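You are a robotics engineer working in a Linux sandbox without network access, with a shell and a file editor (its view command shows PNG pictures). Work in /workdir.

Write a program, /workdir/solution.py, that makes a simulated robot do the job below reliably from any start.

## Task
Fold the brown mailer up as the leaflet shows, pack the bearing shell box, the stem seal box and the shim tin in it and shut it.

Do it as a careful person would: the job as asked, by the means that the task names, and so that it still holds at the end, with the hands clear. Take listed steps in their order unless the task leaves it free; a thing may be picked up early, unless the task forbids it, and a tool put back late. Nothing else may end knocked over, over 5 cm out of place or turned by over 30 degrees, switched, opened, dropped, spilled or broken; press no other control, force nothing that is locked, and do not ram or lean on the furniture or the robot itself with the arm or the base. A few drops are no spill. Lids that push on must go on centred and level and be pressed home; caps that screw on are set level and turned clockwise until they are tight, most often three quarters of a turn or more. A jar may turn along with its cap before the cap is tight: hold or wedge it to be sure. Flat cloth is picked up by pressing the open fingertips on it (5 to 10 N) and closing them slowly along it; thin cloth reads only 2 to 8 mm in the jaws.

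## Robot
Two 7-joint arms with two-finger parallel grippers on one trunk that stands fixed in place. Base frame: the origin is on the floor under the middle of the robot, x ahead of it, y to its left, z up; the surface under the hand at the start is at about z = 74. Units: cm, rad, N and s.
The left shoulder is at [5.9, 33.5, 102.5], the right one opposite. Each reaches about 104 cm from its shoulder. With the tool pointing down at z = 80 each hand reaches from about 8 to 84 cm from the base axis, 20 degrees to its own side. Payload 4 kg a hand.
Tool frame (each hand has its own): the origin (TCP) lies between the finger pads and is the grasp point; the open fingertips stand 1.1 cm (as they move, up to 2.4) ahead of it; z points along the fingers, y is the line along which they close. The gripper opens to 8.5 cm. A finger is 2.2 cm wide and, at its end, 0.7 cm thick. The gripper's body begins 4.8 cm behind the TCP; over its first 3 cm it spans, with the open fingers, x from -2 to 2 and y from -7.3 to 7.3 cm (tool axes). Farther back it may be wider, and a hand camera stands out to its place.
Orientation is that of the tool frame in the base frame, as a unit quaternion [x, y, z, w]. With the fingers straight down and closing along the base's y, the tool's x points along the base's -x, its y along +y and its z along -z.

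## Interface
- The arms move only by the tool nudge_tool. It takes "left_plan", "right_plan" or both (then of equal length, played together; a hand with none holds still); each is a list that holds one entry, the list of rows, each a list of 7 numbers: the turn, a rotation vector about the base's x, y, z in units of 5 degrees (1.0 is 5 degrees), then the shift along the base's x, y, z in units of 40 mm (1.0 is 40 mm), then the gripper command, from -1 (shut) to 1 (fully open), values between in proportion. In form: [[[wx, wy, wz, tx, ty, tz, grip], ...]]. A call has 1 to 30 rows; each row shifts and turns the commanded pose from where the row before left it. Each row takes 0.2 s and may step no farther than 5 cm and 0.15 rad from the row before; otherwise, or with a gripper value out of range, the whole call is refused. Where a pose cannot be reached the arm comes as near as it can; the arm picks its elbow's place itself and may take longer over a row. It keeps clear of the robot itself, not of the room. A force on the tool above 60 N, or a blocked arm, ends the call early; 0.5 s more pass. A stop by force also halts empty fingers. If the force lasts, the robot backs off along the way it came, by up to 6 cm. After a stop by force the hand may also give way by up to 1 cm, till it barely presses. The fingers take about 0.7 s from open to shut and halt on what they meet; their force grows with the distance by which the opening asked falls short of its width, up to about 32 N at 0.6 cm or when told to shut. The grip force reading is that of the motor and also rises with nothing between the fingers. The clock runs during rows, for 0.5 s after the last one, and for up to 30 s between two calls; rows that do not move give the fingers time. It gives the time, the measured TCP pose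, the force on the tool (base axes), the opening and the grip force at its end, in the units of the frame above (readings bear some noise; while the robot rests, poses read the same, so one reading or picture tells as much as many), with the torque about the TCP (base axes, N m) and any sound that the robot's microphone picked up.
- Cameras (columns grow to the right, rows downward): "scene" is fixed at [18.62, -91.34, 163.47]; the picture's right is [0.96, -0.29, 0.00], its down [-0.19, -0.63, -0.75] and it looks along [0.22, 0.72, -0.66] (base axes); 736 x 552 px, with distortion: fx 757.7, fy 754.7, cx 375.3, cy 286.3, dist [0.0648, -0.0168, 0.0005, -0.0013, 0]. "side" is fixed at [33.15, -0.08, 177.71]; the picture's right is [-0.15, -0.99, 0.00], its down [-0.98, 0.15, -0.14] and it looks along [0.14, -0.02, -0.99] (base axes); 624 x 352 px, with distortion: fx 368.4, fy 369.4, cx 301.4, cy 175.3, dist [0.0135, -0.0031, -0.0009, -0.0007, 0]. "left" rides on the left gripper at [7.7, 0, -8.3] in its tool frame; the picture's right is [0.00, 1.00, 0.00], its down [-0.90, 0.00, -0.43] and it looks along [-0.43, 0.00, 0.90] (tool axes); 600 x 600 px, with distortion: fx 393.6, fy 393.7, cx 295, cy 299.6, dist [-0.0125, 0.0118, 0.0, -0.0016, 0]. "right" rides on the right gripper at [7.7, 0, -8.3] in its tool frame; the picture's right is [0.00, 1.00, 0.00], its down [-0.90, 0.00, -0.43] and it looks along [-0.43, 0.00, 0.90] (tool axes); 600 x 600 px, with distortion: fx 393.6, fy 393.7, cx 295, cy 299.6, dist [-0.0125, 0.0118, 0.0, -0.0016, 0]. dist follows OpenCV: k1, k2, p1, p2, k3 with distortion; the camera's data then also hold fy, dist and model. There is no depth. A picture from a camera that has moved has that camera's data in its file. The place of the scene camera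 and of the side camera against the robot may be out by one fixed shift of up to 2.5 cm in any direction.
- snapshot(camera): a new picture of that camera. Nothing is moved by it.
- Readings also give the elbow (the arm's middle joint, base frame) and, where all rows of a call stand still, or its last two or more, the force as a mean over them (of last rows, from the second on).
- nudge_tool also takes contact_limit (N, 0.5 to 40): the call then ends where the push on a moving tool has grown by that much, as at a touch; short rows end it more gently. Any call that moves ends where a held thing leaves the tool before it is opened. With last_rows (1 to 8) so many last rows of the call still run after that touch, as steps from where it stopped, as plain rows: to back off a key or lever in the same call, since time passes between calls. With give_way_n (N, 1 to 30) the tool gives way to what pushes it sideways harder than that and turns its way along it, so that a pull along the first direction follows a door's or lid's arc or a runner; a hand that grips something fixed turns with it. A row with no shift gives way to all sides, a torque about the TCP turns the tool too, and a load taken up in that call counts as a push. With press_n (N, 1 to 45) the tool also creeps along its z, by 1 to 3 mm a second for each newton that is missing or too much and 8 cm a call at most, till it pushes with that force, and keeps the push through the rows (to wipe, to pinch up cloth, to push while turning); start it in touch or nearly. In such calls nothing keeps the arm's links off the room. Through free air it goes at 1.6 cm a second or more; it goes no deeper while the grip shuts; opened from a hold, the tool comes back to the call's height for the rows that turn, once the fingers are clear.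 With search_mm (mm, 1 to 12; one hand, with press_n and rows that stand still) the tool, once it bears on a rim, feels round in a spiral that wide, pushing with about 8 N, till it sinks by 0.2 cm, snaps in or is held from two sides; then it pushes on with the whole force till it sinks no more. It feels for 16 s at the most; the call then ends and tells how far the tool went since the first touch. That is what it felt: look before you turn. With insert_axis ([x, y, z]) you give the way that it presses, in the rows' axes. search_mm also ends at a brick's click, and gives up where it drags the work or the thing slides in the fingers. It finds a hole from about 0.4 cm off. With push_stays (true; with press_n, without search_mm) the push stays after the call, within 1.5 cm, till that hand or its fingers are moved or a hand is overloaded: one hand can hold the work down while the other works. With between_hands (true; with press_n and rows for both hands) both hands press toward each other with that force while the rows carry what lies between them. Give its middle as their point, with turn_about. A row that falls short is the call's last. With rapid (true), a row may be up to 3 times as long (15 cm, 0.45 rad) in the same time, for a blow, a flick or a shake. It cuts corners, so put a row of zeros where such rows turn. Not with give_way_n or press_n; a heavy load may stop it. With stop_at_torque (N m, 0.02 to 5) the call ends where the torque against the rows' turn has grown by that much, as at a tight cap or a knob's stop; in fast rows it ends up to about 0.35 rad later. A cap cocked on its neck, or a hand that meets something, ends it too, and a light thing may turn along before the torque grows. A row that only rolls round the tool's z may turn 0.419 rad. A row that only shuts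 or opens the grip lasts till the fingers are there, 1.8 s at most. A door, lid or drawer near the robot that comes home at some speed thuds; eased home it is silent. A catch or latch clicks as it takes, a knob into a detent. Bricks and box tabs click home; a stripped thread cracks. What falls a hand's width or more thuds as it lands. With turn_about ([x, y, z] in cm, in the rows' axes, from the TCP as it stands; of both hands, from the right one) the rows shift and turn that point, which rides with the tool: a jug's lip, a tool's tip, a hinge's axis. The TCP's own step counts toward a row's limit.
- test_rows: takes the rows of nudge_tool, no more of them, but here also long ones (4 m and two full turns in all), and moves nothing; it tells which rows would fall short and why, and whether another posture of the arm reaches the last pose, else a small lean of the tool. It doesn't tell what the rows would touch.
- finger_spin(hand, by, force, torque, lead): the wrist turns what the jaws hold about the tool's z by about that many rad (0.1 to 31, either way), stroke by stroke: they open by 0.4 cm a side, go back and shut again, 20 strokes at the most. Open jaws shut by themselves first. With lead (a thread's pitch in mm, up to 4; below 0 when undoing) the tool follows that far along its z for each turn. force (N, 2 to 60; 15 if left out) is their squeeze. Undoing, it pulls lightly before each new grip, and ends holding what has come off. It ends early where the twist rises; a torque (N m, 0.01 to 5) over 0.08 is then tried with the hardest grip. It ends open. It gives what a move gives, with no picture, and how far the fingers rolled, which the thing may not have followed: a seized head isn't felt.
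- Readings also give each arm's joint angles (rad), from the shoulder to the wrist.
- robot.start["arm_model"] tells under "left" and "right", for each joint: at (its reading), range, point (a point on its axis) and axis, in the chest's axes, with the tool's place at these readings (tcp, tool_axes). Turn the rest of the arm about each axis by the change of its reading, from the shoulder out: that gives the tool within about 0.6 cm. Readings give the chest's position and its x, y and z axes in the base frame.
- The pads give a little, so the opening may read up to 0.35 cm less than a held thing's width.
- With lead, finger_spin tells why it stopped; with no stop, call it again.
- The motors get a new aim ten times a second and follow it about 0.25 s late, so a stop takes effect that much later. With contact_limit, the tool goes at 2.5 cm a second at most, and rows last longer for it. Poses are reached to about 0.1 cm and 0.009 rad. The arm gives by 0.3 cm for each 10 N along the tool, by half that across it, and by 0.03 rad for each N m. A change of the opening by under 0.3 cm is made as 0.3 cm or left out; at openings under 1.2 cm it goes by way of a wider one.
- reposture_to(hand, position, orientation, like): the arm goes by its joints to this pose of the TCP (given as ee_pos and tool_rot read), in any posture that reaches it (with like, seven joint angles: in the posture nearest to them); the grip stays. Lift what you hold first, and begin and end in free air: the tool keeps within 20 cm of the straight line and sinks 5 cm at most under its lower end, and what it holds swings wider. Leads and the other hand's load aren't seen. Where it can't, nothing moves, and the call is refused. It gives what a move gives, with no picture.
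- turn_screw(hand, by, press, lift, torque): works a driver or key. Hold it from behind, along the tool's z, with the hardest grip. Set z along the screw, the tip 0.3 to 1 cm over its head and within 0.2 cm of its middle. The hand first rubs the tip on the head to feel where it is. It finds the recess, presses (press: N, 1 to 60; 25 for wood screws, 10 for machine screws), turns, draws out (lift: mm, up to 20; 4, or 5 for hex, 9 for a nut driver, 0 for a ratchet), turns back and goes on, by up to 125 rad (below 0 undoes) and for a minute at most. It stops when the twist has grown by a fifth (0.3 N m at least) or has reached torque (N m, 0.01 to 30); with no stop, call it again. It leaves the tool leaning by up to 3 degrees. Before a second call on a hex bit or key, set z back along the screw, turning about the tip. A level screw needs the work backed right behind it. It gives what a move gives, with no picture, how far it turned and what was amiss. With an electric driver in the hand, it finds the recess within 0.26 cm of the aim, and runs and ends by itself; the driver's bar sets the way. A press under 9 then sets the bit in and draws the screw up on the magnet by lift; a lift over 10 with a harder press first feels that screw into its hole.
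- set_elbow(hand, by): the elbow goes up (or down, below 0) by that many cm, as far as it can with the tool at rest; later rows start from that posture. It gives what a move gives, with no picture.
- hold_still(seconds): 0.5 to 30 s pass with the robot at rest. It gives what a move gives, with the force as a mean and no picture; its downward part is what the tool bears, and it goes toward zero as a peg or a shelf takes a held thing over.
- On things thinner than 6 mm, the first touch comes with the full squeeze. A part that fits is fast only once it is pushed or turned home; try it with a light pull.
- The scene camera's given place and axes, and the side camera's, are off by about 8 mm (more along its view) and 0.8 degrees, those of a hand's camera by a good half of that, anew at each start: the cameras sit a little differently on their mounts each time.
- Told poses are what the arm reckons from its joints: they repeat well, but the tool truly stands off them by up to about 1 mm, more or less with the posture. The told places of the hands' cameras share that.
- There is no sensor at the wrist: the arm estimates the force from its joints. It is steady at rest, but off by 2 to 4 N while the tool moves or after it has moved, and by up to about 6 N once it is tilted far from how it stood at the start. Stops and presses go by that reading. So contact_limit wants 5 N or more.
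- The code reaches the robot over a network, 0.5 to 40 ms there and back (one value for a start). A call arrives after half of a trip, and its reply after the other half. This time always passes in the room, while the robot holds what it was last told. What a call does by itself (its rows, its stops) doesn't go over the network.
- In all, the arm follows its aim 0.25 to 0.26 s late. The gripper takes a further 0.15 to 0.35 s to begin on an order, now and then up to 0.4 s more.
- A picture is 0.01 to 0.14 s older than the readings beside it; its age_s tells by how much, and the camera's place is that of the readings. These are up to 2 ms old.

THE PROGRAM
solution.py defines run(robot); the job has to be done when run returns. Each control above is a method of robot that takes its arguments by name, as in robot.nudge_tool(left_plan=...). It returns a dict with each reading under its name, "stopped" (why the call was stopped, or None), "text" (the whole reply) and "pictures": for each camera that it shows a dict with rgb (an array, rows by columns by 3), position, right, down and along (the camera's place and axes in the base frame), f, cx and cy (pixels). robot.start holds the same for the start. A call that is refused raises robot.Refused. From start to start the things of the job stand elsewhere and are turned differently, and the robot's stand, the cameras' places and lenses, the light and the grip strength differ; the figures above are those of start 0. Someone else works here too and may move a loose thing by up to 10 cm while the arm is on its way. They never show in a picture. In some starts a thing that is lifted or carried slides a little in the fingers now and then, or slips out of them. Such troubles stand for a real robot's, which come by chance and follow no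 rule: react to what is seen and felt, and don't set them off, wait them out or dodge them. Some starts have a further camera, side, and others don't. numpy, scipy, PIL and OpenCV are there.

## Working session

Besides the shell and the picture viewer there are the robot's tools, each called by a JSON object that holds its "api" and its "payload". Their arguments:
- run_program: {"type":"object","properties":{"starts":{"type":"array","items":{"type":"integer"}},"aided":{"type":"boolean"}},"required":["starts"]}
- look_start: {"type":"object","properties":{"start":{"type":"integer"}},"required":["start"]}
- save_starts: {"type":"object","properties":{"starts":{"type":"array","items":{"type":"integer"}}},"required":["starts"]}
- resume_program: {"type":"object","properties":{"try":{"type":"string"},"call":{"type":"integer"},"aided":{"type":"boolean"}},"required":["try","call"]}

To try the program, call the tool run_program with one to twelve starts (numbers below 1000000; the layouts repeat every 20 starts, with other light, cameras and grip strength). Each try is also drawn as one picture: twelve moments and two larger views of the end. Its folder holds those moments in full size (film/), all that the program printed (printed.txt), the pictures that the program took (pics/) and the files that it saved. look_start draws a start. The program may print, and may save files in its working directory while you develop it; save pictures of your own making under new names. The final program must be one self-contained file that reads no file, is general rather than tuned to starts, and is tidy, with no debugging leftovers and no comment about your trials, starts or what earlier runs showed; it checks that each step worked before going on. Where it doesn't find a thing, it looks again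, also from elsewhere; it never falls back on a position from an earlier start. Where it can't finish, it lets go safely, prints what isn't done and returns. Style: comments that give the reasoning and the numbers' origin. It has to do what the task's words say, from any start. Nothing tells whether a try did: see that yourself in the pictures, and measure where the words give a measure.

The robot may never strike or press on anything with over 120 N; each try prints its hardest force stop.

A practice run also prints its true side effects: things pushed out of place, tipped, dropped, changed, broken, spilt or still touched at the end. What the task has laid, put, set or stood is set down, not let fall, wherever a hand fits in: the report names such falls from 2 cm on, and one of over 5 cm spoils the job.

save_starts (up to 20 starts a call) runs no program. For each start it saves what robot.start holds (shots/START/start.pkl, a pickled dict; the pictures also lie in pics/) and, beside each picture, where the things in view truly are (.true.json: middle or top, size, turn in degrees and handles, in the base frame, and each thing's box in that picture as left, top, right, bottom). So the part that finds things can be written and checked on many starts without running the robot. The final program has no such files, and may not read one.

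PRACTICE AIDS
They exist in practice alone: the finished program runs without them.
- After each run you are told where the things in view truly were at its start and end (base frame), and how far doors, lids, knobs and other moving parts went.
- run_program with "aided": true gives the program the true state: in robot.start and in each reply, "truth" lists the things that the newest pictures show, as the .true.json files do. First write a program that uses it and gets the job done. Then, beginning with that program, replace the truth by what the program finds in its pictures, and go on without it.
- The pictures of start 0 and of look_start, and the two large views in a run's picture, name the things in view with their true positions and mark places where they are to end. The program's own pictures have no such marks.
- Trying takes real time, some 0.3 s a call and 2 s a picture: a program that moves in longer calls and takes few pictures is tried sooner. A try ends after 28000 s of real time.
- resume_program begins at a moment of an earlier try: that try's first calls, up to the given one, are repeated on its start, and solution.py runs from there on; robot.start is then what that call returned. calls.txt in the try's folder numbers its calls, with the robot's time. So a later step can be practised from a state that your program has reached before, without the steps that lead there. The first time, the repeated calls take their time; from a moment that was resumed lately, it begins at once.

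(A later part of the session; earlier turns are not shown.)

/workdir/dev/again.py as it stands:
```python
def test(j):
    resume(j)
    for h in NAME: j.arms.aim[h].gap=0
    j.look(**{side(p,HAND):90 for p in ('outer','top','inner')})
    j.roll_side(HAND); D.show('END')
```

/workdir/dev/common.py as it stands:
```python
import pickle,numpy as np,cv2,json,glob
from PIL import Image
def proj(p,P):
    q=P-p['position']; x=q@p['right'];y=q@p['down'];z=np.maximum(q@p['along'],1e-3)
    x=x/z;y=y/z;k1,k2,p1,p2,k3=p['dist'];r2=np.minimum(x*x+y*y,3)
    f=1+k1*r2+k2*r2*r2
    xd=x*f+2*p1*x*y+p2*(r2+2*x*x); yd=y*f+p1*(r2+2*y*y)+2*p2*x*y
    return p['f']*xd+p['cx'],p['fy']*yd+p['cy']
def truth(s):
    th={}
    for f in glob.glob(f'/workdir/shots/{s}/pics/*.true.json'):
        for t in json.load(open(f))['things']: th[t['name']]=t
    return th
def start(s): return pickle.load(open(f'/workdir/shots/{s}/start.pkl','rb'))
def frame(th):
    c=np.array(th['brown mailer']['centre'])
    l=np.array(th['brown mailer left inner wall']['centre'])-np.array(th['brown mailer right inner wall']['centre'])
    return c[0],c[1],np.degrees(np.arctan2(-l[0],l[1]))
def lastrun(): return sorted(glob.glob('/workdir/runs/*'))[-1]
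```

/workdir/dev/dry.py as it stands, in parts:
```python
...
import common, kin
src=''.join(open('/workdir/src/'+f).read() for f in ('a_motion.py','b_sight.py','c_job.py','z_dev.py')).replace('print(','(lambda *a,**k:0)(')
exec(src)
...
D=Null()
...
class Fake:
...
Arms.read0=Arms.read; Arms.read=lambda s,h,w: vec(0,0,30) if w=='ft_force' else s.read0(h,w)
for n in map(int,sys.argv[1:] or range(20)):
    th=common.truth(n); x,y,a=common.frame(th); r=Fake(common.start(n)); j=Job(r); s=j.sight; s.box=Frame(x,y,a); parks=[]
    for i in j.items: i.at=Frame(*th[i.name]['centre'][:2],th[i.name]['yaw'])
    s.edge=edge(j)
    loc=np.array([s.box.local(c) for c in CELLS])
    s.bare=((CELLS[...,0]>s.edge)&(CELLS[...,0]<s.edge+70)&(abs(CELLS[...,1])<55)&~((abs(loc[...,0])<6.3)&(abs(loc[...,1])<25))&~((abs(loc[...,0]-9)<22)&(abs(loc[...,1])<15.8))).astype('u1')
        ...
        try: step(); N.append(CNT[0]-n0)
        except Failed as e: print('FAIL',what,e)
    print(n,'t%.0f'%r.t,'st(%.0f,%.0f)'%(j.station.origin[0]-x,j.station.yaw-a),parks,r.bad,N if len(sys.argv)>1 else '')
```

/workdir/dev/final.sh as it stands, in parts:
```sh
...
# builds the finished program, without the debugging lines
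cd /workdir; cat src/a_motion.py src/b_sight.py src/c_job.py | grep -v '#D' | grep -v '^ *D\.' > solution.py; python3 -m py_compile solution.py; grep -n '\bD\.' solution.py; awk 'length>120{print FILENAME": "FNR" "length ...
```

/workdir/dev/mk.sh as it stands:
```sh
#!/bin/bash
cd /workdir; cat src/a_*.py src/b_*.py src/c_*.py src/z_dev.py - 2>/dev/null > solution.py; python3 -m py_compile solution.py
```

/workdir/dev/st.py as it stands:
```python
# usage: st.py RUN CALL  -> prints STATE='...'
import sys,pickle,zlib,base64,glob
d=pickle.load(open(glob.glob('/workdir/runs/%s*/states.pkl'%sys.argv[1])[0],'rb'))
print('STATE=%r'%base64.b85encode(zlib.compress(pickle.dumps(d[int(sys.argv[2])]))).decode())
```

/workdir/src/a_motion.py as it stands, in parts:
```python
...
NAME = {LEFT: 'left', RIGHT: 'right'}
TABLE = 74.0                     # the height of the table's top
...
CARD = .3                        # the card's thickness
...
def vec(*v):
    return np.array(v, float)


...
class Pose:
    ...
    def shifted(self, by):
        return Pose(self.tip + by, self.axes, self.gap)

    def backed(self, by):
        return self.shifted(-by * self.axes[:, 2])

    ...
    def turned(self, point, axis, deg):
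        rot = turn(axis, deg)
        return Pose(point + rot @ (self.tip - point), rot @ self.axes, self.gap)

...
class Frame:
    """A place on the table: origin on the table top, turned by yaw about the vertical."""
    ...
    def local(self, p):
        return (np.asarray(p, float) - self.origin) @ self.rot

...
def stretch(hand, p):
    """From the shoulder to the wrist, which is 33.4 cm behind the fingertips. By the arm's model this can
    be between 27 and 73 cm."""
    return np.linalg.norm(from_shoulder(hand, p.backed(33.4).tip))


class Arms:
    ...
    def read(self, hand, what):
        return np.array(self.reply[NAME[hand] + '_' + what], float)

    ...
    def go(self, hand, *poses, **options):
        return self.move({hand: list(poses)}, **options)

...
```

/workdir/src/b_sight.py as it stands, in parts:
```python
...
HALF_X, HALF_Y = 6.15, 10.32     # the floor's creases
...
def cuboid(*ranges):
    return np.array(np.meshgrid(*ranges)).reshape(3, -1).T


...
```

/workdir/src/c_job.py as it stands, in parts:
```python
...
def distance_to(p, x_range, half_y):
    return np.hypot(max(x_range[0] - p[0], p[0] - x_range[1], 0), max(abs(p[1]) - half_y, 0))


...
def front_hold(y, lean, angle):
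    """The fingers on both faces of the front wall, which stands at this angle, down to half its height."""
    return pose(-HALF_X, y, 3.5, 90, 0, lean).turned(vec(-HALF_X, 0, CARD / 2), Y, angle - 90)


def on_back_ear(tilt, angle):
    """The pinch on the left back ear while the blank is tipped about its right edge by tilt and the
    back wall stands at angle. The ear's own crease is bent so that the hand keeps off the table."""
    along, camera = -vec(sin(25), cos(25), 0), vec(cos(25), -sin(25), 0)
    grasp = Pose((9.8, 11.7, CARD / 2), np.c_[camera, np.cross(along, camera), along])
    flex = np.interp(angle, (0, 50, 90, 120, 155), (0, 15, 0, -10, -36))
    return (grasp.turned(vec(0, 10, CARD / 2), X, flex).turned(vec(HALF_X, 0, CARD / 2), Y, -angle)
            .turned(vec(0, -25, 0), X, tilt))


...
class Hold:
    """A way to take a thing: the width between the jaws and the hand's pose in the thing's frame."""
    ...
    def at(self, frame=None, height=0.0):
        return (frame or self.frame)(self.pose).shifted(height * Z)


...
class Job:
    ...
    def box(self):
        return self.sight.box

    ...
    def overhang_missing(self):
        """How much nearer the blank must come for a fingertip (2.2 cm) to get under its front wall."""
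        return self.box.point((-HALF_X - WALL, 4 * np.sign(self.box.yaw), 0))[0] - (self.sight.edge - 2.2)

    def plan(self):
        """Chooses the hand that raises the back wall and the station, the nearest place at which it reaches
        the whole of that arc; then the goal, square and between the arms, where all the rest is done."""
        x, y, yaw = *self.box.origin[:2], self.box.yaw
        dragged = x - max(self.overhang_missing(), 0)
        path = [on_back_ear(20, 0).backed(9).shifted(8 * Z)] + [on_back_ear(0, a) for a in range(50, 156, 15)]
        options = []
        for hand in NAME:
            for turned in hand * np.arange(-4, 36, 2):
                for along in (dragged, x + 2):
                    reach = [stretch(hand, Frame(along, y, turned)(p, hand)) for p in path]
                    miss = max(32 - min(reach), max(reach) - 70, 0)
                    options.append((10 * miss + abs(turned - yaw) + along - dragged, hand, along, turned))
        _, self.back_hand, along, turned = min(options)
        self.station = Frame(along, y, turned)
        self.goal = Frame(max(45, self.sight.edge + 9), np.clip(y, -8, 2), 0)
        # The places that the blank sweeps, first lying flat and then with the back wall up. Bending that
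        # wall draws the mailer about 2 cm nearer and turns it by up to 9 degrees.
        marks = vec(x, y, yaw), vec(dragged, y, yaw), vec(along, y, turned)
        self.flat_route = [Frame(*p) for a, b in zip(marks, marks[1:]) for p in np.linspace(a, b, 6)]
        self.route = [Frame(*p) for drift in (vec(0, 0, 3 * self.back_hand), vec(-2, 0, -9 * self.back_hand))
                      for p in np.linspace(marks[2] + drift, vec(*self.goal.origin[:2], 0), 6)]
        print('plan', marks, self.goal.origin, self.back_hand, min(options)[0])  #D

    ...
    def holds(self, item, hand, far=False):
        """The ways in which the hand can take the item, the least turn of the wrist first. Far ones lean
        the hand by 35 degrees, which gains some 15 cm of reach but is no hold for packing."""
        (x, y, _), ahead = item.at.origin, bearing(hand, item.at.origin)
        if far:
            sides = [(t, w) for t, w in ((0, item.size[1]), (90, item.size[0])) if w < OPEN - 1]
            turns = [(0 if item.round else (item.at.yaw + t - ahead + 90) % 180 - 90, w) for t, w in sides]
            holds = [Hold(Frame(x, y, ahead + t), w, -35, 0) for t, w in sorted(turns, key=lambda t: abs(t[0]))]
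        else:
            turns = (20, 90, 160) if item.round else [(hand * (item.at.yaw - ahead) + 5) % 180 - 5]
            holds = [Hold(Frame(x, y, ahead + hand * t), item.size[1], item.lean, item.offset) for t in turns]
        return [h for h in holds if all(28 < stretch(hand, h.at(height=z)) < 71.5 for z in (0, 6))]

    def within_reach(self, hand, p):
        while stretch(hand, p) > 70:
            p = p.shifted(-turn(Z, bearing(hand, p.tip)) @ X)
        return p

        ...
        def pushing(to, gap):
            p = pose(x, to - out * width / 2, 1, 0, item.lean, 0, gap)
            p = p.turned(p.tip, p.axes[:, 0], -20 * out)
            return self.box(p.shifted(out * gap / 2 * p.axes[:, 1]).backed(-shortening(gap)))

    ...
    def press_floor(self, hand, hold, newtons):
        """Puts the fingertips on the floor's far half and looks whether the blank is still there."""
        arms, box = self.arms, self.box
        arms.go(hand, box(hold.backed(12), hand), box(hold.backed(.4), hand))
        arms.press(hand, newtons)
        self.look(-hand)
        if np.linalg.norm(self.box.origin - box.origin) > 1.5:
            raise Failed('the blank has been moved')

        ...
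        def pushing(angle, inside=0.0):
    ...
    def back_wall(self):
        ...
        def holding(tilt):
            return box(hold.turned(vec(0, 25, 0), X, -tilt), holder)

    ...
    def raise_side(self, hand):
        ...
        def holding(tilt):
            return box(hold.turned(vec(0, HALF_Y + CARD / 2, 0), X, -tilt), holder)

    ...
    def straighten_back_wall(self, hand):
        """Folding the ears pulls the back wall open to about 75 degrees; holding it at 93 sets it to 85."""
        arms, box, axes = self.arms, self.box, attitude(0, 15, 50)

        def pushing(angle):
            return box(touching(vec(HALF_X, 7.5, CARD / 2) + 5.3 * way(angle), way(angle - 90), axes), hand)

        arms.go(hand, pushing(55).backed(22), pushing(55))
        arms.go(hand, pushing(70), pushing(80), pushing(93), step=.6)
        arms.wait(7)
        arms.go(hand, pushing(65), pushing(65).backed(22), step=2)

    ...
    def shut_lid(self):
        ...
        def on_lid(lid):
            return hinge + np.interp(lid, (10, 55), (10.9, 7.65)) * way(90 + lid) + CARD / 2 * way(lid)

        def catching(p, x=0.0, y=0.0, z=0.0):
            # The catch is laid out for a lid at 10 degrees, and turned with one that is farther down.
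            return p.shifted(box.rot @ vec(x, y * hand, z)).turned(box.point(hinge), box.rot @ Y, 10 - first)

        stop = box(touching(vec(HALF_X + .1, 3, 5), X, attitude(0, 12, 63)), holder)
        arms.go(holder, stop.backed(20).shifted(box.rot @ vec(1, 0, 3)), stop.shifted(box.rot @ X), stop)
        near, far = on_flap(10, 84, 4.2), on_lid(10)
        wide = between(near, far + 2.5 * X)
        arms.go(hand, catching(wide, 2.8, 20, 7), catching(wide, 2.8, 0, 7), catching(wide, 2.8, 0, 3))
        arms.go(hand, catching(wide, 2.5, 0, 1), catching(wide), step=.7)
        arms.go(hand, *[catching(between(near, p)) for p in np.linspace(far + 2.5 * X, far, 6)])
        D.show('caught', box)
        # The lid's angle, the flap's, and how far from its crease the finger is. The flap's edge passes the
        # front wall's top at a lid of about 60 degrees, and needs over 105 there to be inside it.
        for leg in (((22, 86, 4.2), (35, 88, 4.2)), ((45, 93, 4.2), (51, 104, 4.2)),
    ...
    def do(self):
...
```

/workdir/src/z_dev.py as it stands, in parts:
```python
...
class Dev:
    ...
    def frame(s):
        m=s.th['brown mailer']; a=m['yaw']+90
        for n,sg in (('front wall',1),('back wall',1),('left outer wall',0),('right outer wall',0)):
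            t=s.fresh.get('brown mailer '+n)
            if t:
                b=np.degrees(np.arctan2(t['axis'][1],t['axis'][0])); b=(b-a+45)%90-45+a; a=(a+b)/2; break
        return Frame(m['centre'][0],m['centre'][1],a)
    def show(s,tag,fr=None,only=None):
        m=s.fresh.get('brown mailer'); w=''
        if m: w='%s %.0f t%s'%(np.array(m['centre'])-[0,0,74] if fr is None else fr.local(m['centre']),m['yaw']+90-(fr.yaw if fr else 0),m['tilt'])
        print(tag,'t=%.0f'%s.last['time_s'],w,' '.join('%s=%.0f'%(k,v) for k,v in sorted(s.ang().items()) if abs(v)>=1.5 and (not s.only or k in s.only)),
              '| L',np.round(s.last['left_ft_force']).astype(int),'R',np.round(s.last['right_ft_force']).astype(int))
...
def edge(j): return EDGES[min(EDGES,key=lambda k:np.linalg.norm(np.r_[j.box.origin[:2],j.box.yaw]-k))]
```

{"api": "resume_program", "payload": {"try": "082_start158", "call": 301, "aided": true}}

```text
start 158: the program ran to its end; ended at 636 s after 9 calls; force stops 0; side effects: mailer front is still touched; picture: runs/086_start158/film.png
truly, at the start (base frame, cm): brown mailer middle [41.6, -7.9, 74.1], turned -65.0 degrees; bearing shell box middle [46.1, -35.5, 74.8], turned 16.0 degrees; brown mailer inside top [41.9, -7.7, 74.3], turned -65.0 degrees; stem seal box middle [35.7, 26.4, 74.8], turned -37.0 degrees; shim tin middle [60.5, -27.4, 74.8], turned 150.0 degrees; brown mailer left back ear middle [44.6, 7.7, 74.1], turned to 0.0 degrees (shut 90.0, open 0.0); brown mailer back wall middle [50.3, -3.8, 74.1], turned to -0.0 degrees (shut 90.0, open 0.0); brown mailer left outer wall middle [35.6, 4.5, 74.1], turned to 0.0 degrees (shut 90.0, open 0.0); brown mailer left lid wing middle [53.7, 10.9, 74.1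], turned to 0.0 degrees (shut 90.0, open 0.0); brown mailer left wall top middle [34.0, 8.0, 74.1], turned to 0.0 degrees (shut 90.0, open 0.0); brown mailer lid middle [58.8, 0.3, 74.1], turned to -0.0 degrees (shut 90.0, open 0.0); brown mailer left inner wall middle [32.4, 11.3, 74.1], turned to 0.0 degrees (shut 90.0, open 0.0); brown mailer left front ear middle [27.5, -0.5, 74.1], turned to -0.0 degrees (shut 90.0, open 0.0); brown mailer front wall middle [32.9, -12.0, 74.1], turned to 0.0 degrees (shut 90.0, open 0.0); brown mailer tuck flap middle [67.0, 4.2, 74.1], turned to -0.0 degrees (shut 90.0, open 0.0); brown mailer right back ear middle [55.6, -15.4, 74.1], turned to 0.0 degrees (shut 90.0, open 0.0)
truly, at the end (base frame, cm): brown mailer middle [44.9, -7.9, 74.2], turned -90.0 degrees; bearing shell box middle [46.2, -41.1, 74.8], turned 152.0 degrees; brown mailer inside top [45.3, -7.9, 74.3], turned -90.0 degrees; stem seal box middle [35.7, 26.4, 74.8], turned -37.0 degrees; shim tin middle [66.3, -31.2, 74.8], turned 146.0 degrees; brown mailer right front ear middle [41.4, -17.9, 77.6], turned to 89.2 degrees (shut 90.0, open 0.0); brown mailer front wall middle [38.7, -7.9, 77.6], turned to 88.1 degrees (shut 90.0, open 0.0); brown mailer right outer wall middle [44.9, -20.7, 76.6], turned to 45.0 degrees (shut 90.0, open 0.0); brown mailer right back ear middle [48.8, -18.2, 77.8], turned to 84.3 degrees (shut 90.0, open 0.0); brown mailer right wall top middle [44.9, -23.4, 79.3], turned to 1.2 degrees (shut 90.0, open 0.0); brown mailer right inner wall middle [44.9, -25.9, 82.0], turned to 1.2 degrees (shut 90.0, open 0.0); brown mailer back wall middle [51.6, -7.9, 77.6], turned to 82.2 degrees (shut 90.0, open 0.0); brown mailer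 left front ear middle [41.5, 2.2, 77.6], turned to 87.2 degrees (shut 90.0, open 0.0); brown mailer lid middle [52.9, -7.9, 86.9], turned to -0.1 degrees (shut 90.0, open 0.0); brown mailer right lid wing middle [52.8, -19.7, 87.0], turned to 0.1 degrees (shut 90.0, open 0.0); brown mailer left inner wall middle [45.0, 3.5, 81.5], turned to 62.0 degrees (shut 90.0, open 0.0)
truly, parts that move: brown mailer left back ear turns from 90 (shut) to 0 (open) degrees: 0 at the start, 0 to 0 on the way, 0 at the end; brown mailer back wall turns from 90 (shut) to 0 (open) degrees: -0 at the start, -0 to 83.4 on the way, 82.2 at the end; brown mailer left outer wall turns from 90 (shut) to 0 (open) degrees: 0 at the start, 0 to 89.8 on the way, 89.8 at the end; brown mailer left lid wing turns from 90 (shut) to 0 (open) degrees: 0 at the start, 0 to 1 on the way, 1 at the end; brown mailer left wall top turns from 90 (shut) to 0 (open) degrees: 0 at the start, 0 to 71.9 on the way, 71.9 at the end; brown mailer lid turns from 90 (shut) to 0 (open) degrees: -0 at the start, -0.1 to -0 on the way, -0.1 at the end; brown mailer left inner wall turns from 90 (shut) to 0 (open) degrees: 0 at the start, 0 to 107.2 on the way, 62 at the end; brown mailer left front ear turns from 90 (shut) to 0 (open) degrees: -0 at the start, -0 to 89.6 on the way, 87.2 at the end
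at fail t=636 [44.9 -7.9  0.2] 0 t0 B=82 F=88 lfe=87 li=62 rbe=84 rfe=89 ro=45 | L [-2 -1  0] R [ 0  0 -1]
```

```bash
cd /workdir; cut -c1-170 $(ls -d runs/*/ | tail -1)log.txt | head -14
```

```text
== 000_x_l c3 t626 [44.9 -7.8 -0.2] err[ 0.  -0.  -0.2] q0.98 lo=90/90 lt=90/72 li=90/107
== 002_take_front_l c9 t636 [44.9 -5.1 -1.4] err[ 0.   2.8 -1.1] q0.73 li=90/62
FAILED the mailer is not where the fingers should have brought it
at fail t=636 [44.9 -7.9  0.2] 0 t0 B=82 F=88 lfe=87 li=62 rbe=84 rfe=89 ro=45 | L [-2 -1  0] R [ 0  0 -1]
```

```bash
cd /workdir; sed -i 's/    j.roll_side(HAND); D.show(.END.)/    j.attempt(*list(j.steps())[11 if HAND>0 else 12]); D.show("END")/' dev/again.py; (python3 dev/st.py 082_start158 276; echo HAND=1; cat dev/again.py) | dev/mk.sh
```

```text
(no output)
```

{"api": "resume_program", "payload": {"try": "082_start158", "call": 301, "aided": true}}

```text
start 158: the program ran to its end; ended at 705 s after 48 calls; force stops 0; side effects: none; picture: runs/087_start158/film.png
truly, at the start (base frame, cm): brown mailer middle [41.6, -7.9, 74.1], turned -65.0 degrees; bearing shell box middle [46.1, -35.5, 74.8], turned 16.0 degrees; brown mailer inside top [41.9, -7.7, 74.3], turned -65.0 degrees; stem seal box middle [35.7, 26.4, 74.8], turned -37.0 degrees; shim tin middle [60.5, -27.4, 74.8], turned 150.0 degrees; brown mailer left back ear middle [44.6, 7.7, 74.1], turned to 0.0 degrees (shut 90.0, open 0.0); brown mailer back wall middle [50.3, -3.8, 74.1], turned to -0.0 degrees (shut 90.0, open 0.0); brown mailer left outer wall middle [35.6, 4.5, 74.1], turned to 0.0 degrees (shut 90.0, open 0.0); brown mailer left lid wing middle [53.7, 10.9, 74.1], turned to 0.0 degrees (shut 90.0, open 0.0);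 brown mailer left wall top middle [34.0, 8.0, 74.1], turned to 0.0 degrees (shut 90.0, open 0.0); brown mailer lid middle [58.8, 0.3, 74.1], turned to -0.0 degrees (shut 90.0, open 0.0); brown mailer left inner wall middle [32.4, 11.3, 74.1], turned to 0.0 degrees (shut 90.0, open 0.0); brown mailer left front ear middle [27.5, -0.5, 74.1], turned to -0.0 degrees (shut 90.0, open 0.0); brown mailer front wall middle [32.9, -12.0, 74.1], turned to 0.0 degrees (shut 90.0, open 0.0); brown mailer tuck flap middle [67.0, 4.2, 74.1], turned to -0.0 degrees (shut 90.0, open 0.0); brown mailer right back ear middle [55.6, -15.4, 74.1], turned to 0.0 degrees (shut 90.0, open 0.0)
truly, at the end (base frame, cm): brown mailer middle [44.9, -7.9, 74.1], turned -91.0 degrees; bearing shell box middle [46.2, -41.1, 74.8], turned 152.0 degrees; brown mailer inside top [45.3, -7.9, 74.3], turned -91.0 degrees; stem seal box middle [35.7, 26.4, 74.8], turned -37.0 degrees; shim tin middle [66.3, -31.2, 74.8], turned 146.0 degrees; brown mailer right inner wall middle [44.7, -25.9, 82.0], turned to 1.1 degrees (shut 90.0, open 0.0); brown mailer left lid wing middle [51.6, 3.8, 87.1], turned to 0.9 degrees (shut 90.0, open 0.0); brown mailer right lid wing middle [51.4, -19.8, 87.1], turned to 0.1 degrees (shut 90.0, open 0.0); brown mailer left wall top middle [45.0, 2.1, 81.1], turned to 88.3 degrees (shut 90.0, open 0.0); brown mailer right wall top middle [44.7, -23.4, 79.3], turned to 1.1 degrees (shut 90.0, open 0.0); brown mailer tuck flap middle [51.9, -8.0, 96.1], turned to -0.0 degrees (shut 90.0, open 0.0); brown mailer left front ear middle [41.5, 2.1, 77.5], turned to 89.5 degrees (shut 90.0, open 0.0); brown mailer right front ear middle [41.3, -17.9, 77.5], turned to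 89.2 degrees (shut 90.0, open 0.0); brown mailer left outer wall middle [45.0, 2.4, 77.6], turned to 89.6 degrees (shut 90.0, open 0.0); brown mailer left inner wall middle [45.0, 1.7, 77.7], turned to 91.1 degrees (shut 90.0, open 0.0); brown mailer right outer wall middle [44.8, -20.7, 76.6], turned to 44.9 degrees (shut 90.0, open 0.0)
truly, parts that move: brown mailer left back ear turns from 90 (shut) to 0 (open) degrees: 0 at the start, 0 to 90 on the way, 89.5 at the end; brown mailer back wall turns from 90 (shut) to 0 (open) degrees: -0 at the start, -0 to 90.5 on the way, 87.9 at the end; brown mailer left outer wall turns from 90 (shut) to 0 (open) degrees: 0 at the start, 0 to 90.4 on the way, 89.6 at the end; brown mailer left lid wing turns from 90 (shut) to 0 (open) degrees: 0 at the start, 0 to 1 on the way, 0.9 at the end; brown mailer left wall top turns from 90 (shut) to 0 (open) degrees: 0 at the start, 0 to 88.8 on the way, 88.3 at the end; brown mailer lid turns from 90 (shut) to 0 (open) degrees: -0 at the start, -0.1 to -0 on the way, -0.1 at the end; brown mailer left inner wall turns from 90 (shut) to 0 (open) degrees: 0 at the start, 0 to 112 on the way, 91.1 at the end; brown mailer left front ear turns from 90 (shut) to 0 (open) degrees: -0 at the start, -0 to 90 on the way, 89.5 at the end
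END t=705 [44.9 -7.9  0.1] -1 t0 F=88 lfe=90 li=91 lo=90 lt=88 rfe=89 ro=45 | L [ 0 -1  1] R [ 0  0 -1]
```

```bash
cd /workdir; cut -c1-170 $(ls -d runs/*/ | tail -1)log.txt | head -20
```

```text
== 000_x_l c3 t626 [44.9 -7.8 -0.3] err[ 0.   0.  -0.3] q0.96 lo=90/90 lt=90/72 li=90/107
-- rolling in the left wall c3 #11
== 002_take_front_l c9 t636 [44.8 -7.9 -1.2] err[-0.1 -0.  -0.4] q1.00 li=90/109
hold t=653 [-0.01  0.    0.2 ] -1 t0 B=85 F=88 lfe=87 rbe=84 rfe=89 ro=45 | L [-3 -2  0] R [ 0  0 -1]
  note: left hand out of reach, approached as far as the arm can: row 8 (row 8: joint 4 at its end (1 is at the shoulder); short by 0.4 cm and 0.017 rad)
up t=660 [ 0.09 -0.09  0.2 ] -1 t0 B=81 F=88 lbe=88 lfe=89 li=64 lo=84 lt=44 rbe=84 rfe=89 ro=45 | L [-2  0 -1] R [ 0 -2 -1]
on t=664 [0.09 0.01 0.2 ] -1 t0 B=81 F=88 lbe=88 lfe=89 li=73 lo=85 lt=50 rbe=84 rfe=89 ro=45 | L [-2  0  1] R [ 0  0 -1]
158 t=667 [-0.01 -0.1   0.2 ] -1 t0 B=82 F=88 lbe=90 lfe=90 li=92 lo=90 lt=65 rbe=84 rfe=89 ro=45 | L [-2 -1  1] R [ 0  1 -1]
0.96 t=669 [-0.01  0.    0.2 ] 0 t0 B=83 F=88 lbe=90 lfe=90 li=112 lo=90 lt=68 rbe=84 rfe=89 ro=45 | L [ 0 -1  0] R [ 0  0 -1]
palm 1.36 0.2 [1.58 9.87 1.16] t=676 [-0.01  0.    0.1 ] 0 t0 B=83 F=88 lbe=90 lfe=90 li=107 lo=90 lt=70 rbe=84 rfe=89 ro=45 | L [-5  0 24] R [ 2  2 -1]
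shut 0.96 [1.72 9.96 1.17] t=681 [ 0.09 -0.09  0.2 ] -1 t0 B=83 F=88 lbe=90 lfe=90 li=107 lo=90 lt=73 rbe=84 rfe=89 ro=45 | L [-4  4 29] R [ 2  0 -2]
  note: heard: click, click
palm 1.45 -0.2 [1.64 9.83 1.02] t=690 [-0.01  0.    0.1 ] -1 t0 B=88 F=88 lbe=90 lfe=90 li=92 lo=90 lt=89 rbe=84 rfe=89 ro=45 | L [-5  2 26] R [ 1 -1 -1]
== 003_roll_side_l c48 t705 [44.9 -7.9 -0.7] err[0.  0.  0.1] q0.95 
END t=705 [44.9 -7.9  0.1] -1 t0 F=88 lfe=90 li=91 lo=90 lt=88 rfe=89 ro=45 | L [ 0 -1  1] R [ 0  0 -1]
```

```bash
cd /workdir; grep -h 'heard: click' runs/07[0-9]*/log.txt runs/08*/log.txt | sort | uniq -c; python3 - <<'E'
s=open('dev/dry.py').read()
s=s.replace("""for n in map(int,sys.argv[1:] or range(20)):
    th=common.truth(n); x,y,a=common.frame(th); r=Fake(common.start(n)); j=Job(r); s=j.sight; s.box=Frame(x,y,a); parks=[]
    for i in j.items: i.at=Frame(*th[i.name]['centre'][:2],th[i.name]['yaw'])
    s.edge=edge(j)
""","""TH=[common.truth(n) for n in range(20)]; FR=[common.frame(t) for t in TH]; ST=common.start(0)
for n in range(int(sys.argv[1]),int(sys.argv[2])):
    g=np.random.default_rng(n); e=g.choice([25,30,35,40,45]); x=e+g.uniform(10,19); y=g.uniform(-24,10); a=g.uniform(-32,37); r=Fake(ST); j=Job(r); s=j.sight; s.box=Frame(x,y,a); parks=[]
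    for i in j.items:
        while 1:
            k=g.integers(20); p=np.array(TH[k][i.name]['centre'][:2])-FR[k][:2]+(x,y)+g.uniform(-4,4,2); l=s.box.local(vec(*p,TABLE))
            if p[0]>e+6 and min(distance_to(l,(-6.3,6.3),25),distance_to(l,(-13,31),15.8))>i.radius+1 and all(np.linalg.norm(o.at.origin[:2]-p)>9 for o in j.items if o.at): break
        i.at=Frame(*p,g.uniform(-90,90))
    s.edge=e; lay='e%d (%.0f,%.0f,%.0f) '%(e,x,y,a)+' '.join('%.0f,%.0f'%tuple(i.at.origin[:2]) for i in j.items)
""")
s=s.replace("print(n,'t%.0f'%r.t,","print(n,lay,").replace(",N if len(sys.argv)>1 else ''","").replace("print('FAIL',what,e)","print('FAIL',n,what,e)")
open('dev/dry2.py','w').write(s)
E
nproc; for k in 0 1 2 3; do python3 dev/dry2.py $((k*50)) $((k*50+50)) > dev/dry$k.txt 2>&1 & done; wait; cat dev/dry?.txt | grep -c '{}'; cat dev/dry?.txt | grep -v '{}$' | cut -c1-230 | head -70
```

```text
     41   note: heard: click, click
2
163
2 e45 (58,4,-26) 68,-45 89,26 68,-31 st(-1,-0) ['h 19', 't>3', 'e 5'] {('front_wall/press_floor', 'left'): np.float64(73.6), ('front_wall', 'left'): np.float64(73.5), ('roll_side/straighten_back_wall', 'left'): np.float64(74.1)}
3 e45 (57,3,8) 54,-29 70,39 75,-23 st(-1,6) ['h 2', 't>9', 'e>2'] {('roll_side/straighten_back_wall', 'left'): np.float64(74.1)}
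7 e45 (63,2,-16) 59,-30 75,46 76,-32 st(-7,0) ['h 3', 't 15', 'e>7'] {('front_wall/press_floor', 'left'): np.float64(78.9), ('front_wall', 'left'): np.float64(74.8), ('roll_side/straighten_back_wall', 'left'): np.float64(74.1)}
13 e45 (63,4,-14) 84,-42 86,23 70,-35 st(-6,-0) ['h 20', 't>2', 'e 9'] {('front_wall/press_floor', 'left'): np.float64(78.0), ('front_wall', 'left'): np.float64(73.8), ('roll_side/straighten_back_wall', 'left'): np.float64(74.1)}
28 e40 (58,2,-30) 80,-44 71,33 68,-42 st(2,-0) ['h 14', 't>2', 'e 10'] {('front_wall/press_floor', 'left'): np.float64(74.6)}
33 e45 (60,7,-14) 75,-33 89,28 64,-28 st(-4,0) ['h 10', 't>3', 'e 0'] {('front_wall/press_floor', 'left'): np.float64(74.3), ('roll_side/straighten_back_wall', 'left'): np.float64(74.1)}
37 e25 (41,-22,16) 66,-53 53,5 55,-50 st(2,-0) ['h 10', 't>2', 'e>2'] {('back_wall/take_front', 'right'): np.float64(22.2)}
FAIL 39 getting the stem seal box out of the way the stem seal box could not be taken
FAIL 39 packing the stem seal box the stem seal box could not be taken
45 e45 (60,2,24) 76,-24 71,40 52,-27 st(-3,-0) ['h 1', 't 9', 'e>2'] {('roll_side/straighten_back_wall', 'left'): np.float64(74.0)}
47 e25 (42,-8,-25) 72,-41 51,22 55,-41 st(-5,21) ['h 7', 't>2', 'e 1'] {('back_wall', 'right'): np.float64(23.8)}
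54 e30 (45,-21,8) 39,-50 61,5 55,-55 st(-3,0) ['h>3', 't>2', 'e 4'] {('back_wall/take_front', 'right'): np.float64(26.4), ('back_wall', 'right'): np.float64(26.4), ('back_wall/let_go', 'right'): np.float64(26.4)}
FAIL 55 packing the shim tin the shim tin could not be taken
56 e30 (40,9,18) 67,-24 68,45 51,-20 st(0,-14) ['h 4', 't 7', 'e>2'] {('back_wall', 'left'): np.float64(26.3)}
60 e25 (35,-22,36) 36,-54 46,14 39,-64 st(2,-28) ['h 2', 't>2', 'e 11'] {('back_wall/take_front', 'right'): np.float64(22.5), ('back_wall', 'right'): np.float64(22.5), ('back_wall/let_go', 'right'): np.float64(22.5)}
65 e25 (40,-11,-16) 52,-48 50,24 42,-49 st(-3,12) ['h 11', 't 2', 'e 6'] {('back_wall', 'right'): np.float64(22.9)}
71 e45 (60,2,12) 67,-52 86,29 60,-33 st(-3,2) ['h 26', 't>2', 'e 3'] {('roll_side/straighten_back_wall', 'left'): np.float64(74.0)}
77 e25 (40,-16,-9) 53,-54 66,24 53,-45 st(-4,5) ['h 13', 't 8', 'e 5'] {('back_wall/take_front', 'right'): np.float64(25.4), ('back_wall', 'right'): np.float64(22.0), ('back_wall/let_go', 'right'): np.float64(25.4)}
78 e40 (58,-6,26) 81,-26 78,34 62,-40 st(-7,-6) ['h 2', 't 8', 'e 2'] {('front_wall/press_floor', 'right'): np.float64(72.8)}
FAIL 80 packing the shim tin the shim tin could not be taken
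81 e25 (37,7,10) 60,-13 71,34 45,-36 st(2,-6) ['h>2', 't>2', 'e 7'] {('back_wall', 'left'): np.float64(26.2)}
86 e45 (57,-3,-6) 53,-35 83,38 68,-33 st(-0,-8) ['h 3', 't 18', 'e 3'] {('roll_side/straighten_back_wall', 'left'): np.float64(73.0)}
89 e45 (62,1,-31) 68,-34 80,32 61,-28 st(-6,3) ['h 5', 't>2', 'e>1'] {('front_wall/press_floor', 'left'): np.float64(78.5), ('front_wall', 'left'): np.float64(74.7), ('roll_side/straighten_back_wall', 'left'): np.float64(73.8), ('
91 e40 (58,4,-12) 70,-43 64,35 71,-26 st(-7,-0) ['h 19', 't 1', 'e 4'] {('front_wall/press_floor', 'left'): np.float64(73.9)}
96 e45 (62,-5,2) 88,-35 76,32 65,-49 st(-6,10) ['h>4', 't 10', 'e 13'] {('front_wall/press_floor', 'right'): np.float64(75.9), ('roll_side/straighten_back_wall', 'left'): np.float64(72.6)}
99 e45 (60,-7,35) 56,-32 73,35 72,-40 st(-4,-5) ['h>2', 't>6', 'e 4'] {('front_wall/press_floor', 'right'): np.float64(73.9)}
105 e30 (49,-21,3) 67,-45 69,16 49,-54 st(-8,-1) ['h 6', 't 5', 'e 2'] {('back_wall/take_front', 'right'): np.float64(26.4), ('back_wall', 'right'): np.float64(26.2), ('back_wall/let_go', 'right'): np.float64(26.4)}
123 e25 (35,-17,-19) 33,-55 47,19 46,-58 st(0,15) ['h 9', 't>2', 'e 11'] {('back_wall/take_front', 'right'): np.float64(24.3), ('back_wall', 'right'): np.float64(21.2), ('back_wall/let_go', 'right'): np.float64(24.3)}
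124 e45 (62,9,20) 78,-25 70,37 85,-9 st(-6,0) ['h 6', 't>2', 'e>2'] {('roll_side/straighten_back_wall', 'left'): np.float64(74.1)}
FAIL 132 getting the stem seal box out of the way the stem seal box could not be taken
FAIL 132 packing the stem seal box the stem seal box could not be taken
132 e45 (62,1,29) 81,-32 97,25 69,-41 st(-6,-1) ['h 10', 'e 12'] {('roll_side/straighten_back_wall', 'left'): np.float64(73.9), ('shut_lid', 'left'): np.float64(72.6)}
140 e40 (56,0,-17) 57,-41 71,32 47,-36 st(-4,1) ['h 11', 't 5', 'e 4'] {('front_wall/press_floor', 'left'): np.float64(73.7)}
143 e45 (64,-7,13) 89,-24 72,23 67,-39 st(-7,1) ['h>12', 't>3', 'e 2'] {('front_wall/press_floor', 'right'): np.float64(77.6), ('front_wall', 'right'): np.float64(73.4)}
157 e25 (43,-11,-18) 51,-58 76,16 52,-46 st(-6,14) ['h 20', 't>3', 'e 7'] {('back_wall', 'right'): np.float64(23.1)}
166 e45 (57,-0,-16) 87,-30 63,33 62,-31 st(-0,0) ['h>8', 't 3', 'e 0'] {('roll_side/straighten_back_wall', 'left'): np.float64(73.6), ('shut_lid', 'right'): np.float64(73.2)}
169 e45 (62,-8,17) 78,-44 80,27 66,-49 st(-5,-1) ['h 11', 't>8', 'e 10'] {('front_wall/press_floor', 'right'): np.float64(75.2)}
179 e45 (63,9,-23) 65,-24 87,43 73,-29 st(-7,-1) ['h>2', 't>4', 'e 6'] {('front_wall/press_floor', 'left'): np.float64(76.4), ('roll_side/straighten_back_wall', 'left'): np.float64(74.1)}
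183 e45 (63,-1,-26) 64,-36 59,35 69,-44 st(-7,0) ['h 7', 't 4', 'e 12'] {('roll_side/straighten_back_wall', 'left'): np.float64(73.5), ('shut_lid', 'right'): np.float64(73.0)}
FAIL 192 packing the bearing shell box the bearing shell box could not be taken
192 e45 (60,-24,-25) 64,-64 76,17 71,-56 st(-4,-3) ['h 13', 't 4', 'e 1'] {('survey', 'left'): np.float64(72.9)}
194 e45 (63,-15,1) 86,-34 91,15 68,-49 st(-7,9) ['h>3', 't>5', 'e 3'] {('front_wall/press_floor', 'right'): np.float64(73.7)}
196 e30 (44,1,32) 64,-26 49,35 41,-32 st(2,-22) ['h 3', 't 3', 'e 2'] {('front_wall', 'right'): np.float64(25.4)}
197 e45 (62,3,7) 83,-24 73,29 71,-36 st(-6,7) ['h 8', 't 1', 'e 9'] {('front_wall/press_floor', 'left'): np.float64(72.8), ('roll_side/straighten_back_wall', 'left'): np.float64(74.1)}
```

```bash
cd /workdir; grep -h '^\(39\|55\|80\) ' dev/dry?.txt; python3 - <<'E'
p='src/c_job.py'; s=open(p).read()
old=s[s.index('        """Chooses the hand that raises the back wall and the station'):s.index("        self.goal = Frame(max(45")]
s=s.replace(old,'''        """Chooses the hand that raises the back wall and the station, the nearest place at which both hands
        reach all their poses for that; then the goal, square and between the arms, where the rest is done."""
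        x, y, yaw = *self.box.origin[:2], self.box.yaw
        dragged = x - max(self.overhang_missing(), 0)
        arc = [on_back_ear(20, 0).backed(9).shifted(8 * Z)] + [on_back_ear(0, a) for a in range(50, 156, 15)]
        hold = front_hold(3, 0, 81)
        options = []
        for hand in NAME:
            for place in cuboid((dragged, x + 2), (y, np.clip(y, -12, 4), -4), hand * np.arange(-4, 36, 2)):
                station = Frame(*place)
                reach = [stretch(hand, station(p, hand)) for p in arc]
                # The holder needs no margin: it stands still, while the wall's arc draws the mailer along.
                reach += [stretch(-hand, p) + 4 for p in (
                    Frame(dragged, y, yaw)(hold, -hand), station(hold, -hand), station(tipped(hold, 25, 20), -hand))]
                miss = max(32 - min(reach), max(reach) - 70, 0)
                options.append((10 * miss + abs(place - (dragged, y, yaw)).sum(), hand, *place))
        _, self.back_hand, *place = min(options)
        self.station = Frame(*place)
''')
s=s.replace("marks = vec(x, y, yaw), vec(dragged, y, yaw), vec(along, y, turned)","marks = vec(x, y, yaw), vec(dragged, y, yaw), vec(*place)")
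s=s.replace('''def on_back_ear(tilt, angle):''','''def tipped(hold, edge, tilt):
    """The left hand's hold when it has tipped the mailer towards itself about the line y = edge."""
    return hold.turned(vec(0, edge, 0), X, -tilt)


def on_back_ear(tilt, angle):''')
s=s.replace("return box(hold.turned(vec(0, 25, 0), X, -tilt), holder)","return box(tipped(hold, 25, tilt), holder)")
s=s.replace("return box(hold.turned(vec(0, HALF_Y + CARD / 2, 0), X, -tilt), holder)","return box(tipped(hold, HALF_Y + CARD / 2, tilt), holder)")
s=s.replace("""        arms.go(hand, pushing(55).backed(22), pushing(55))
""","""        away = self.within_reach(hand, pushing(55).backed(22))
        arms.go(hand, away, pushing(55).backed(8), pushing(55))
""")
s=s.replace("arms.go(hand, pushing(65), pushing(65).backed(22), step=2)","arms.go(hand, pushing(65), pushing(65).backed(8), away, step=2)")
s=s.replace("""        arms.go(hand, box(hold.backed(12), hand), box(hold.backed(.4), hand))
""","""        over = self.within_reach(hand, box(hold.backed(12), hand), 72.5)
        arms.go(hand, over, over.backed(-11.6))
""")
s=s.replace("""    def within_reach(self, hand, p):
        while stretch(hand, p) > 70:""","""    def within_reach(self, hand, p, limit=70):
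        while stretch(hand, p) > limit:""")
open(p,'w').write(s)
E
git diff 2>/dev/null | head -0; cp -r src /tmp/src_new; mkdir -p /tmp/old; python3 dev/dry.py > /tmp/new20.txt; sed 's#/workdir/src/#/workdir/dev/src_v8/#' dev/dry.py > /dev/null; cut -c1-150 /tmp/new20.txt; grep -h '^plan' runs/079*/log.txt | sed 's/array//g' | cut -c1-150
for k in 0 1; do python3 dev/dry2.py $((k*100)) $((k*100+100)) > dev/dry$k.txt 2>&1 & done; wait; rm dev/dry[23].txt; cat dev/dry?.txt | grep -c '{}'; cat dev/dry?.txt | grep -v '{}$' | sed 's/np.float64//g' | cut -c1-200 | head -70
```

```text
39 e45 (60,-19,-11) 72,-43 89,19 51,-49 st(-3,-13) ['h>2', 'e -1'] {}
55 e45 (63,-17,-16) 81,-60 78,22 68,-48 st(-6,-6) ['h 14', 't>5', 'e 2'] {}
80 e45 (55,-23,9) 82,-56 63,5 63,-65 st(0,1) ['h 15', 't>2', 'e 11'] {}
0 t632 st(0,11) ['h>3', 't 9', 'e 7'] {} 
1 t641 st(0,7) ['h 2', 't>4', 'e>2'] {} 
2 t626 st(-3,-1) ['h 8', 't 12', 'e 0'] {} 
3 t643 st(2,16) ['h 4', 't 12', 'e>2'] {} 
4 t656 st(-1,1) ['h>4', 't>2', 'e 2'] {} 
5 t625 st(-4,1) ['h 22', 't 10', 'e 8'] {} 
6 t621 st(-5,-0) ['h 3', 't 0', 'e 2'] {} 
7 t654 st(2,0) ['h>2', 't 0', 'e>2'] {} 
8 t628 st(-8,0) ['h 3', 't 3', 'e 1'] {} 
9 t630 st(2,-1) ['h>2', 't 4', 'e 0'] {} 
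10 t685 st(-1,-11) ['h>7', 't>2', 'e>2'] {} 
11 t638 st(2,-11) ['h 2', 't 1', 'e>2'] {} 
12 t640 st(-4,-1) ['h>4', 't 1', 'e 0'] {} 
13 t624 st(-5,1) ['h 8', 't 1', 'e 5'] {} 
14 t626 st(-0,1) ['h 8', 't 10', 'e>2'] {} 
15 t645 st(2,1) ['h 7', 't 2', 'e>2'] {} 
16 t654 st(2,-14) ['h 16', 't>2', 'e 1'] {} 
17 t641 st(2,3) ['h>4', 't>2', 'e 4'] {} 
18 t666 st(-5,-21) ['h>2', 't 3', 'e>2'] {} 
19 t626 st(0,-2) ['h 1', 't>2', 'e 10'] {} 
plan (([55.16, -7.29,  2.94]), ([55.16, -7.29,  2.94]), ([55.16, -7.29, 10.  ])) [54.07 -7.29 74.  ] 1 7.057618345550431
plan (([ 49.21, -10.53,   8.65]), ([ 46.43, -10.53,   8.65]), ([ 46.43, -10.53,   8.  ])) [45. -8. 74.] 1 0.650743566236315
plan (([ 52.82, -15.31,  21.23]), ([ 51.51, -15.31,  21.23]), ([ 51.51, -15.31,  22.  ])) [49.08 -8.   74.  ] 1 0.7680607043844887
plan (([55.32, -2.57, -8.52]), ([51.46, -2.57, -8.52]), ([51.46, -2.57, -8.  ])) [49.14 -2.57 74.  ] -1 0.5158591966270123
plan (([49.3 ,  3.5 ,  1.88]), ([41.08,  3.5 ,  1.88]), ([41.08,  3.5 ,  2.  ])) [45.  2. 74.] -1 0.12279613973100112
plan (([ 41.96, -12.42,  21.36]), ([ 41.49, -12.42,  21.36]), ([ 43.96, -12.42,  10.  ])) [45. -8. 74.] 1 13.83385576371699
plan (([46.41, -3.03, -8.84]), ([46.41, -3.03, -8.84]), ([46.41, -3.03, -8.  ])) [45.   -3.03 74.  ] -1 0.8364127314651952
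plan (([49.13,  6.39, 34.45]), ([45.87,  6.39, 34.45]), ([51.13,  6.39, 20.  ])) [45.  2. 74.] 1 21.131903349047796
plan (([ 46.81,  -8.32, -19.65]), ([ 46.53,  -8.32, -19.65]), ([ 48.81,  -8.32, -16.  ])) [45. -8. 74.] -1 5.925557011457116
plan (([ 45.22, -11.26,  11.91]), ([ 45.22, -11.26,  11.91]), ([ 45.22, -11.26,  10.  ])) [45. -8. 74.] 1 1.9097251909852062
191
2 e45 (58,4,-26) 68,-45 89,26 68,-31 st(-1,-0) ['h 19', 't>3', 'e 5'] {('front_wall', 'left'): (73.5)}
7 e45 (63,2,-16) 59,-30 75,46 76,-32 st(-7,0) ['h 3', 't 15', 'e>7'] {('front_wall', 'left'): (73.3)}
13 e45 (63,4,-14) 84,-42 86,23 70,-35 st(-6,-0) ['h 20', 't>2', 'e 9'] {('front_wall', 'left'): (72.6)}
FAIL 39 getting the stem seal box out of the way the stem seal box could not be taken
FAIL 39 packing the stem seal box the stem seal box could not be taken
FAIL 55 packing the shim tin the shim tin could not be taken
FAIL 80 packing the shim tin the shim tin could not be taken
89 e45 (62,1,-31) 68,-34 80,32 61,-28 st(-6,3) ['h 5', 't>2', 'e>1'] {('front_wall', 'left'): (72.7), ('shut_lid', 'left'): (72.8)}
FAIL 132 getting the stem seal box out of the way the stem seal box could not be taken
FAIL 132 packing the stem seal box the stem seal box could not be taken
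132 e45 (62,1,29) 81,-32 97,25 69,-41 st(-6,-1) ['h 10', 'e 12'] {('shut_lid', 'left'): (72.6)}
166 e45 (57,-0,-16) 87,-30 63,33 62,-31 st(-0,0) ['h>8', 't 3', 'e 0'] {('shut_lid', 'right'): (73.2)}
183 e45 (63,-1,-26) 64,-36 59,35 69,-44 st(-7,0) ['h 7', 't 4', 'e 12'] {('shut_lid', 'right'): (73.0)}
FAIL 192 packing the bearing shell box the bearing shell box could not be taken
192 e45 (60,-24,-25) 64,-64 76,17 71,-56 st(-4,-3) ['h 13', 't 4', 'e 1'] {('survey', 'left'): (72.9)}
196 e30 (44,1,32) 64,-26 49,35 41,-32 st(2,-22) ['h 3', 't 3', 'e 2'] {('front_wall', 'right'): (25.4)}
```

```bash
cd /workdir; python3 - <<'E'
p='src/c_job.py'; s=open(p).read()
s=s.replace("""        arms.go(holder, stop.backed(20).shifted(box.rot @ vec(1, 0, 3)), stop.shifted(box.rot @ X), stop)
""","""        away = self.within_reach(holder, stop.backed(20).shifted(box.rot @ vec(1, 0, 3)), 72)
        arms.go(holder, away, stop.shifted(box.rot @ X), stop)
""")
s=s.replace("""            holds = [Hold(Frame(x, y, ahead + t), w, -35, 0) for t, w in sorted(turns, key=lambda t: abs(t[0]))]
""","""            # At a pinch the jaws may come somewhat askew, and turn the thing as they shut.
            holds = [Hold(Frame(x, y, ahead + part * t), w, -35, 0)
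                     for part in (1, .6) for t, w in sorted(turns, key=lambda t: abs(t[0]))]
""")
open(p,'w').write(s)
E
python3 dev/dry2.py 39 40; python3 dev/dry2.py 166 167; python3 dev/dry.py | grep -vc '{} $'; dev/mk.sh <<'E'
def test(j): j.do(); D.show('END')
E
```

```text
39 e45 (60,-19,-11) 72,-43 89,19 51,-49 st(-3,-13) ['h>2', 't>5', 'e -1'] {}
166 e45 (57,-0,-16) 87,-30 63,33 62,-31 st(-0,0) ['h>8', 't 3', 'e 0'] {('shut_lid', 'right'): np.float64(73.2)}
0
```

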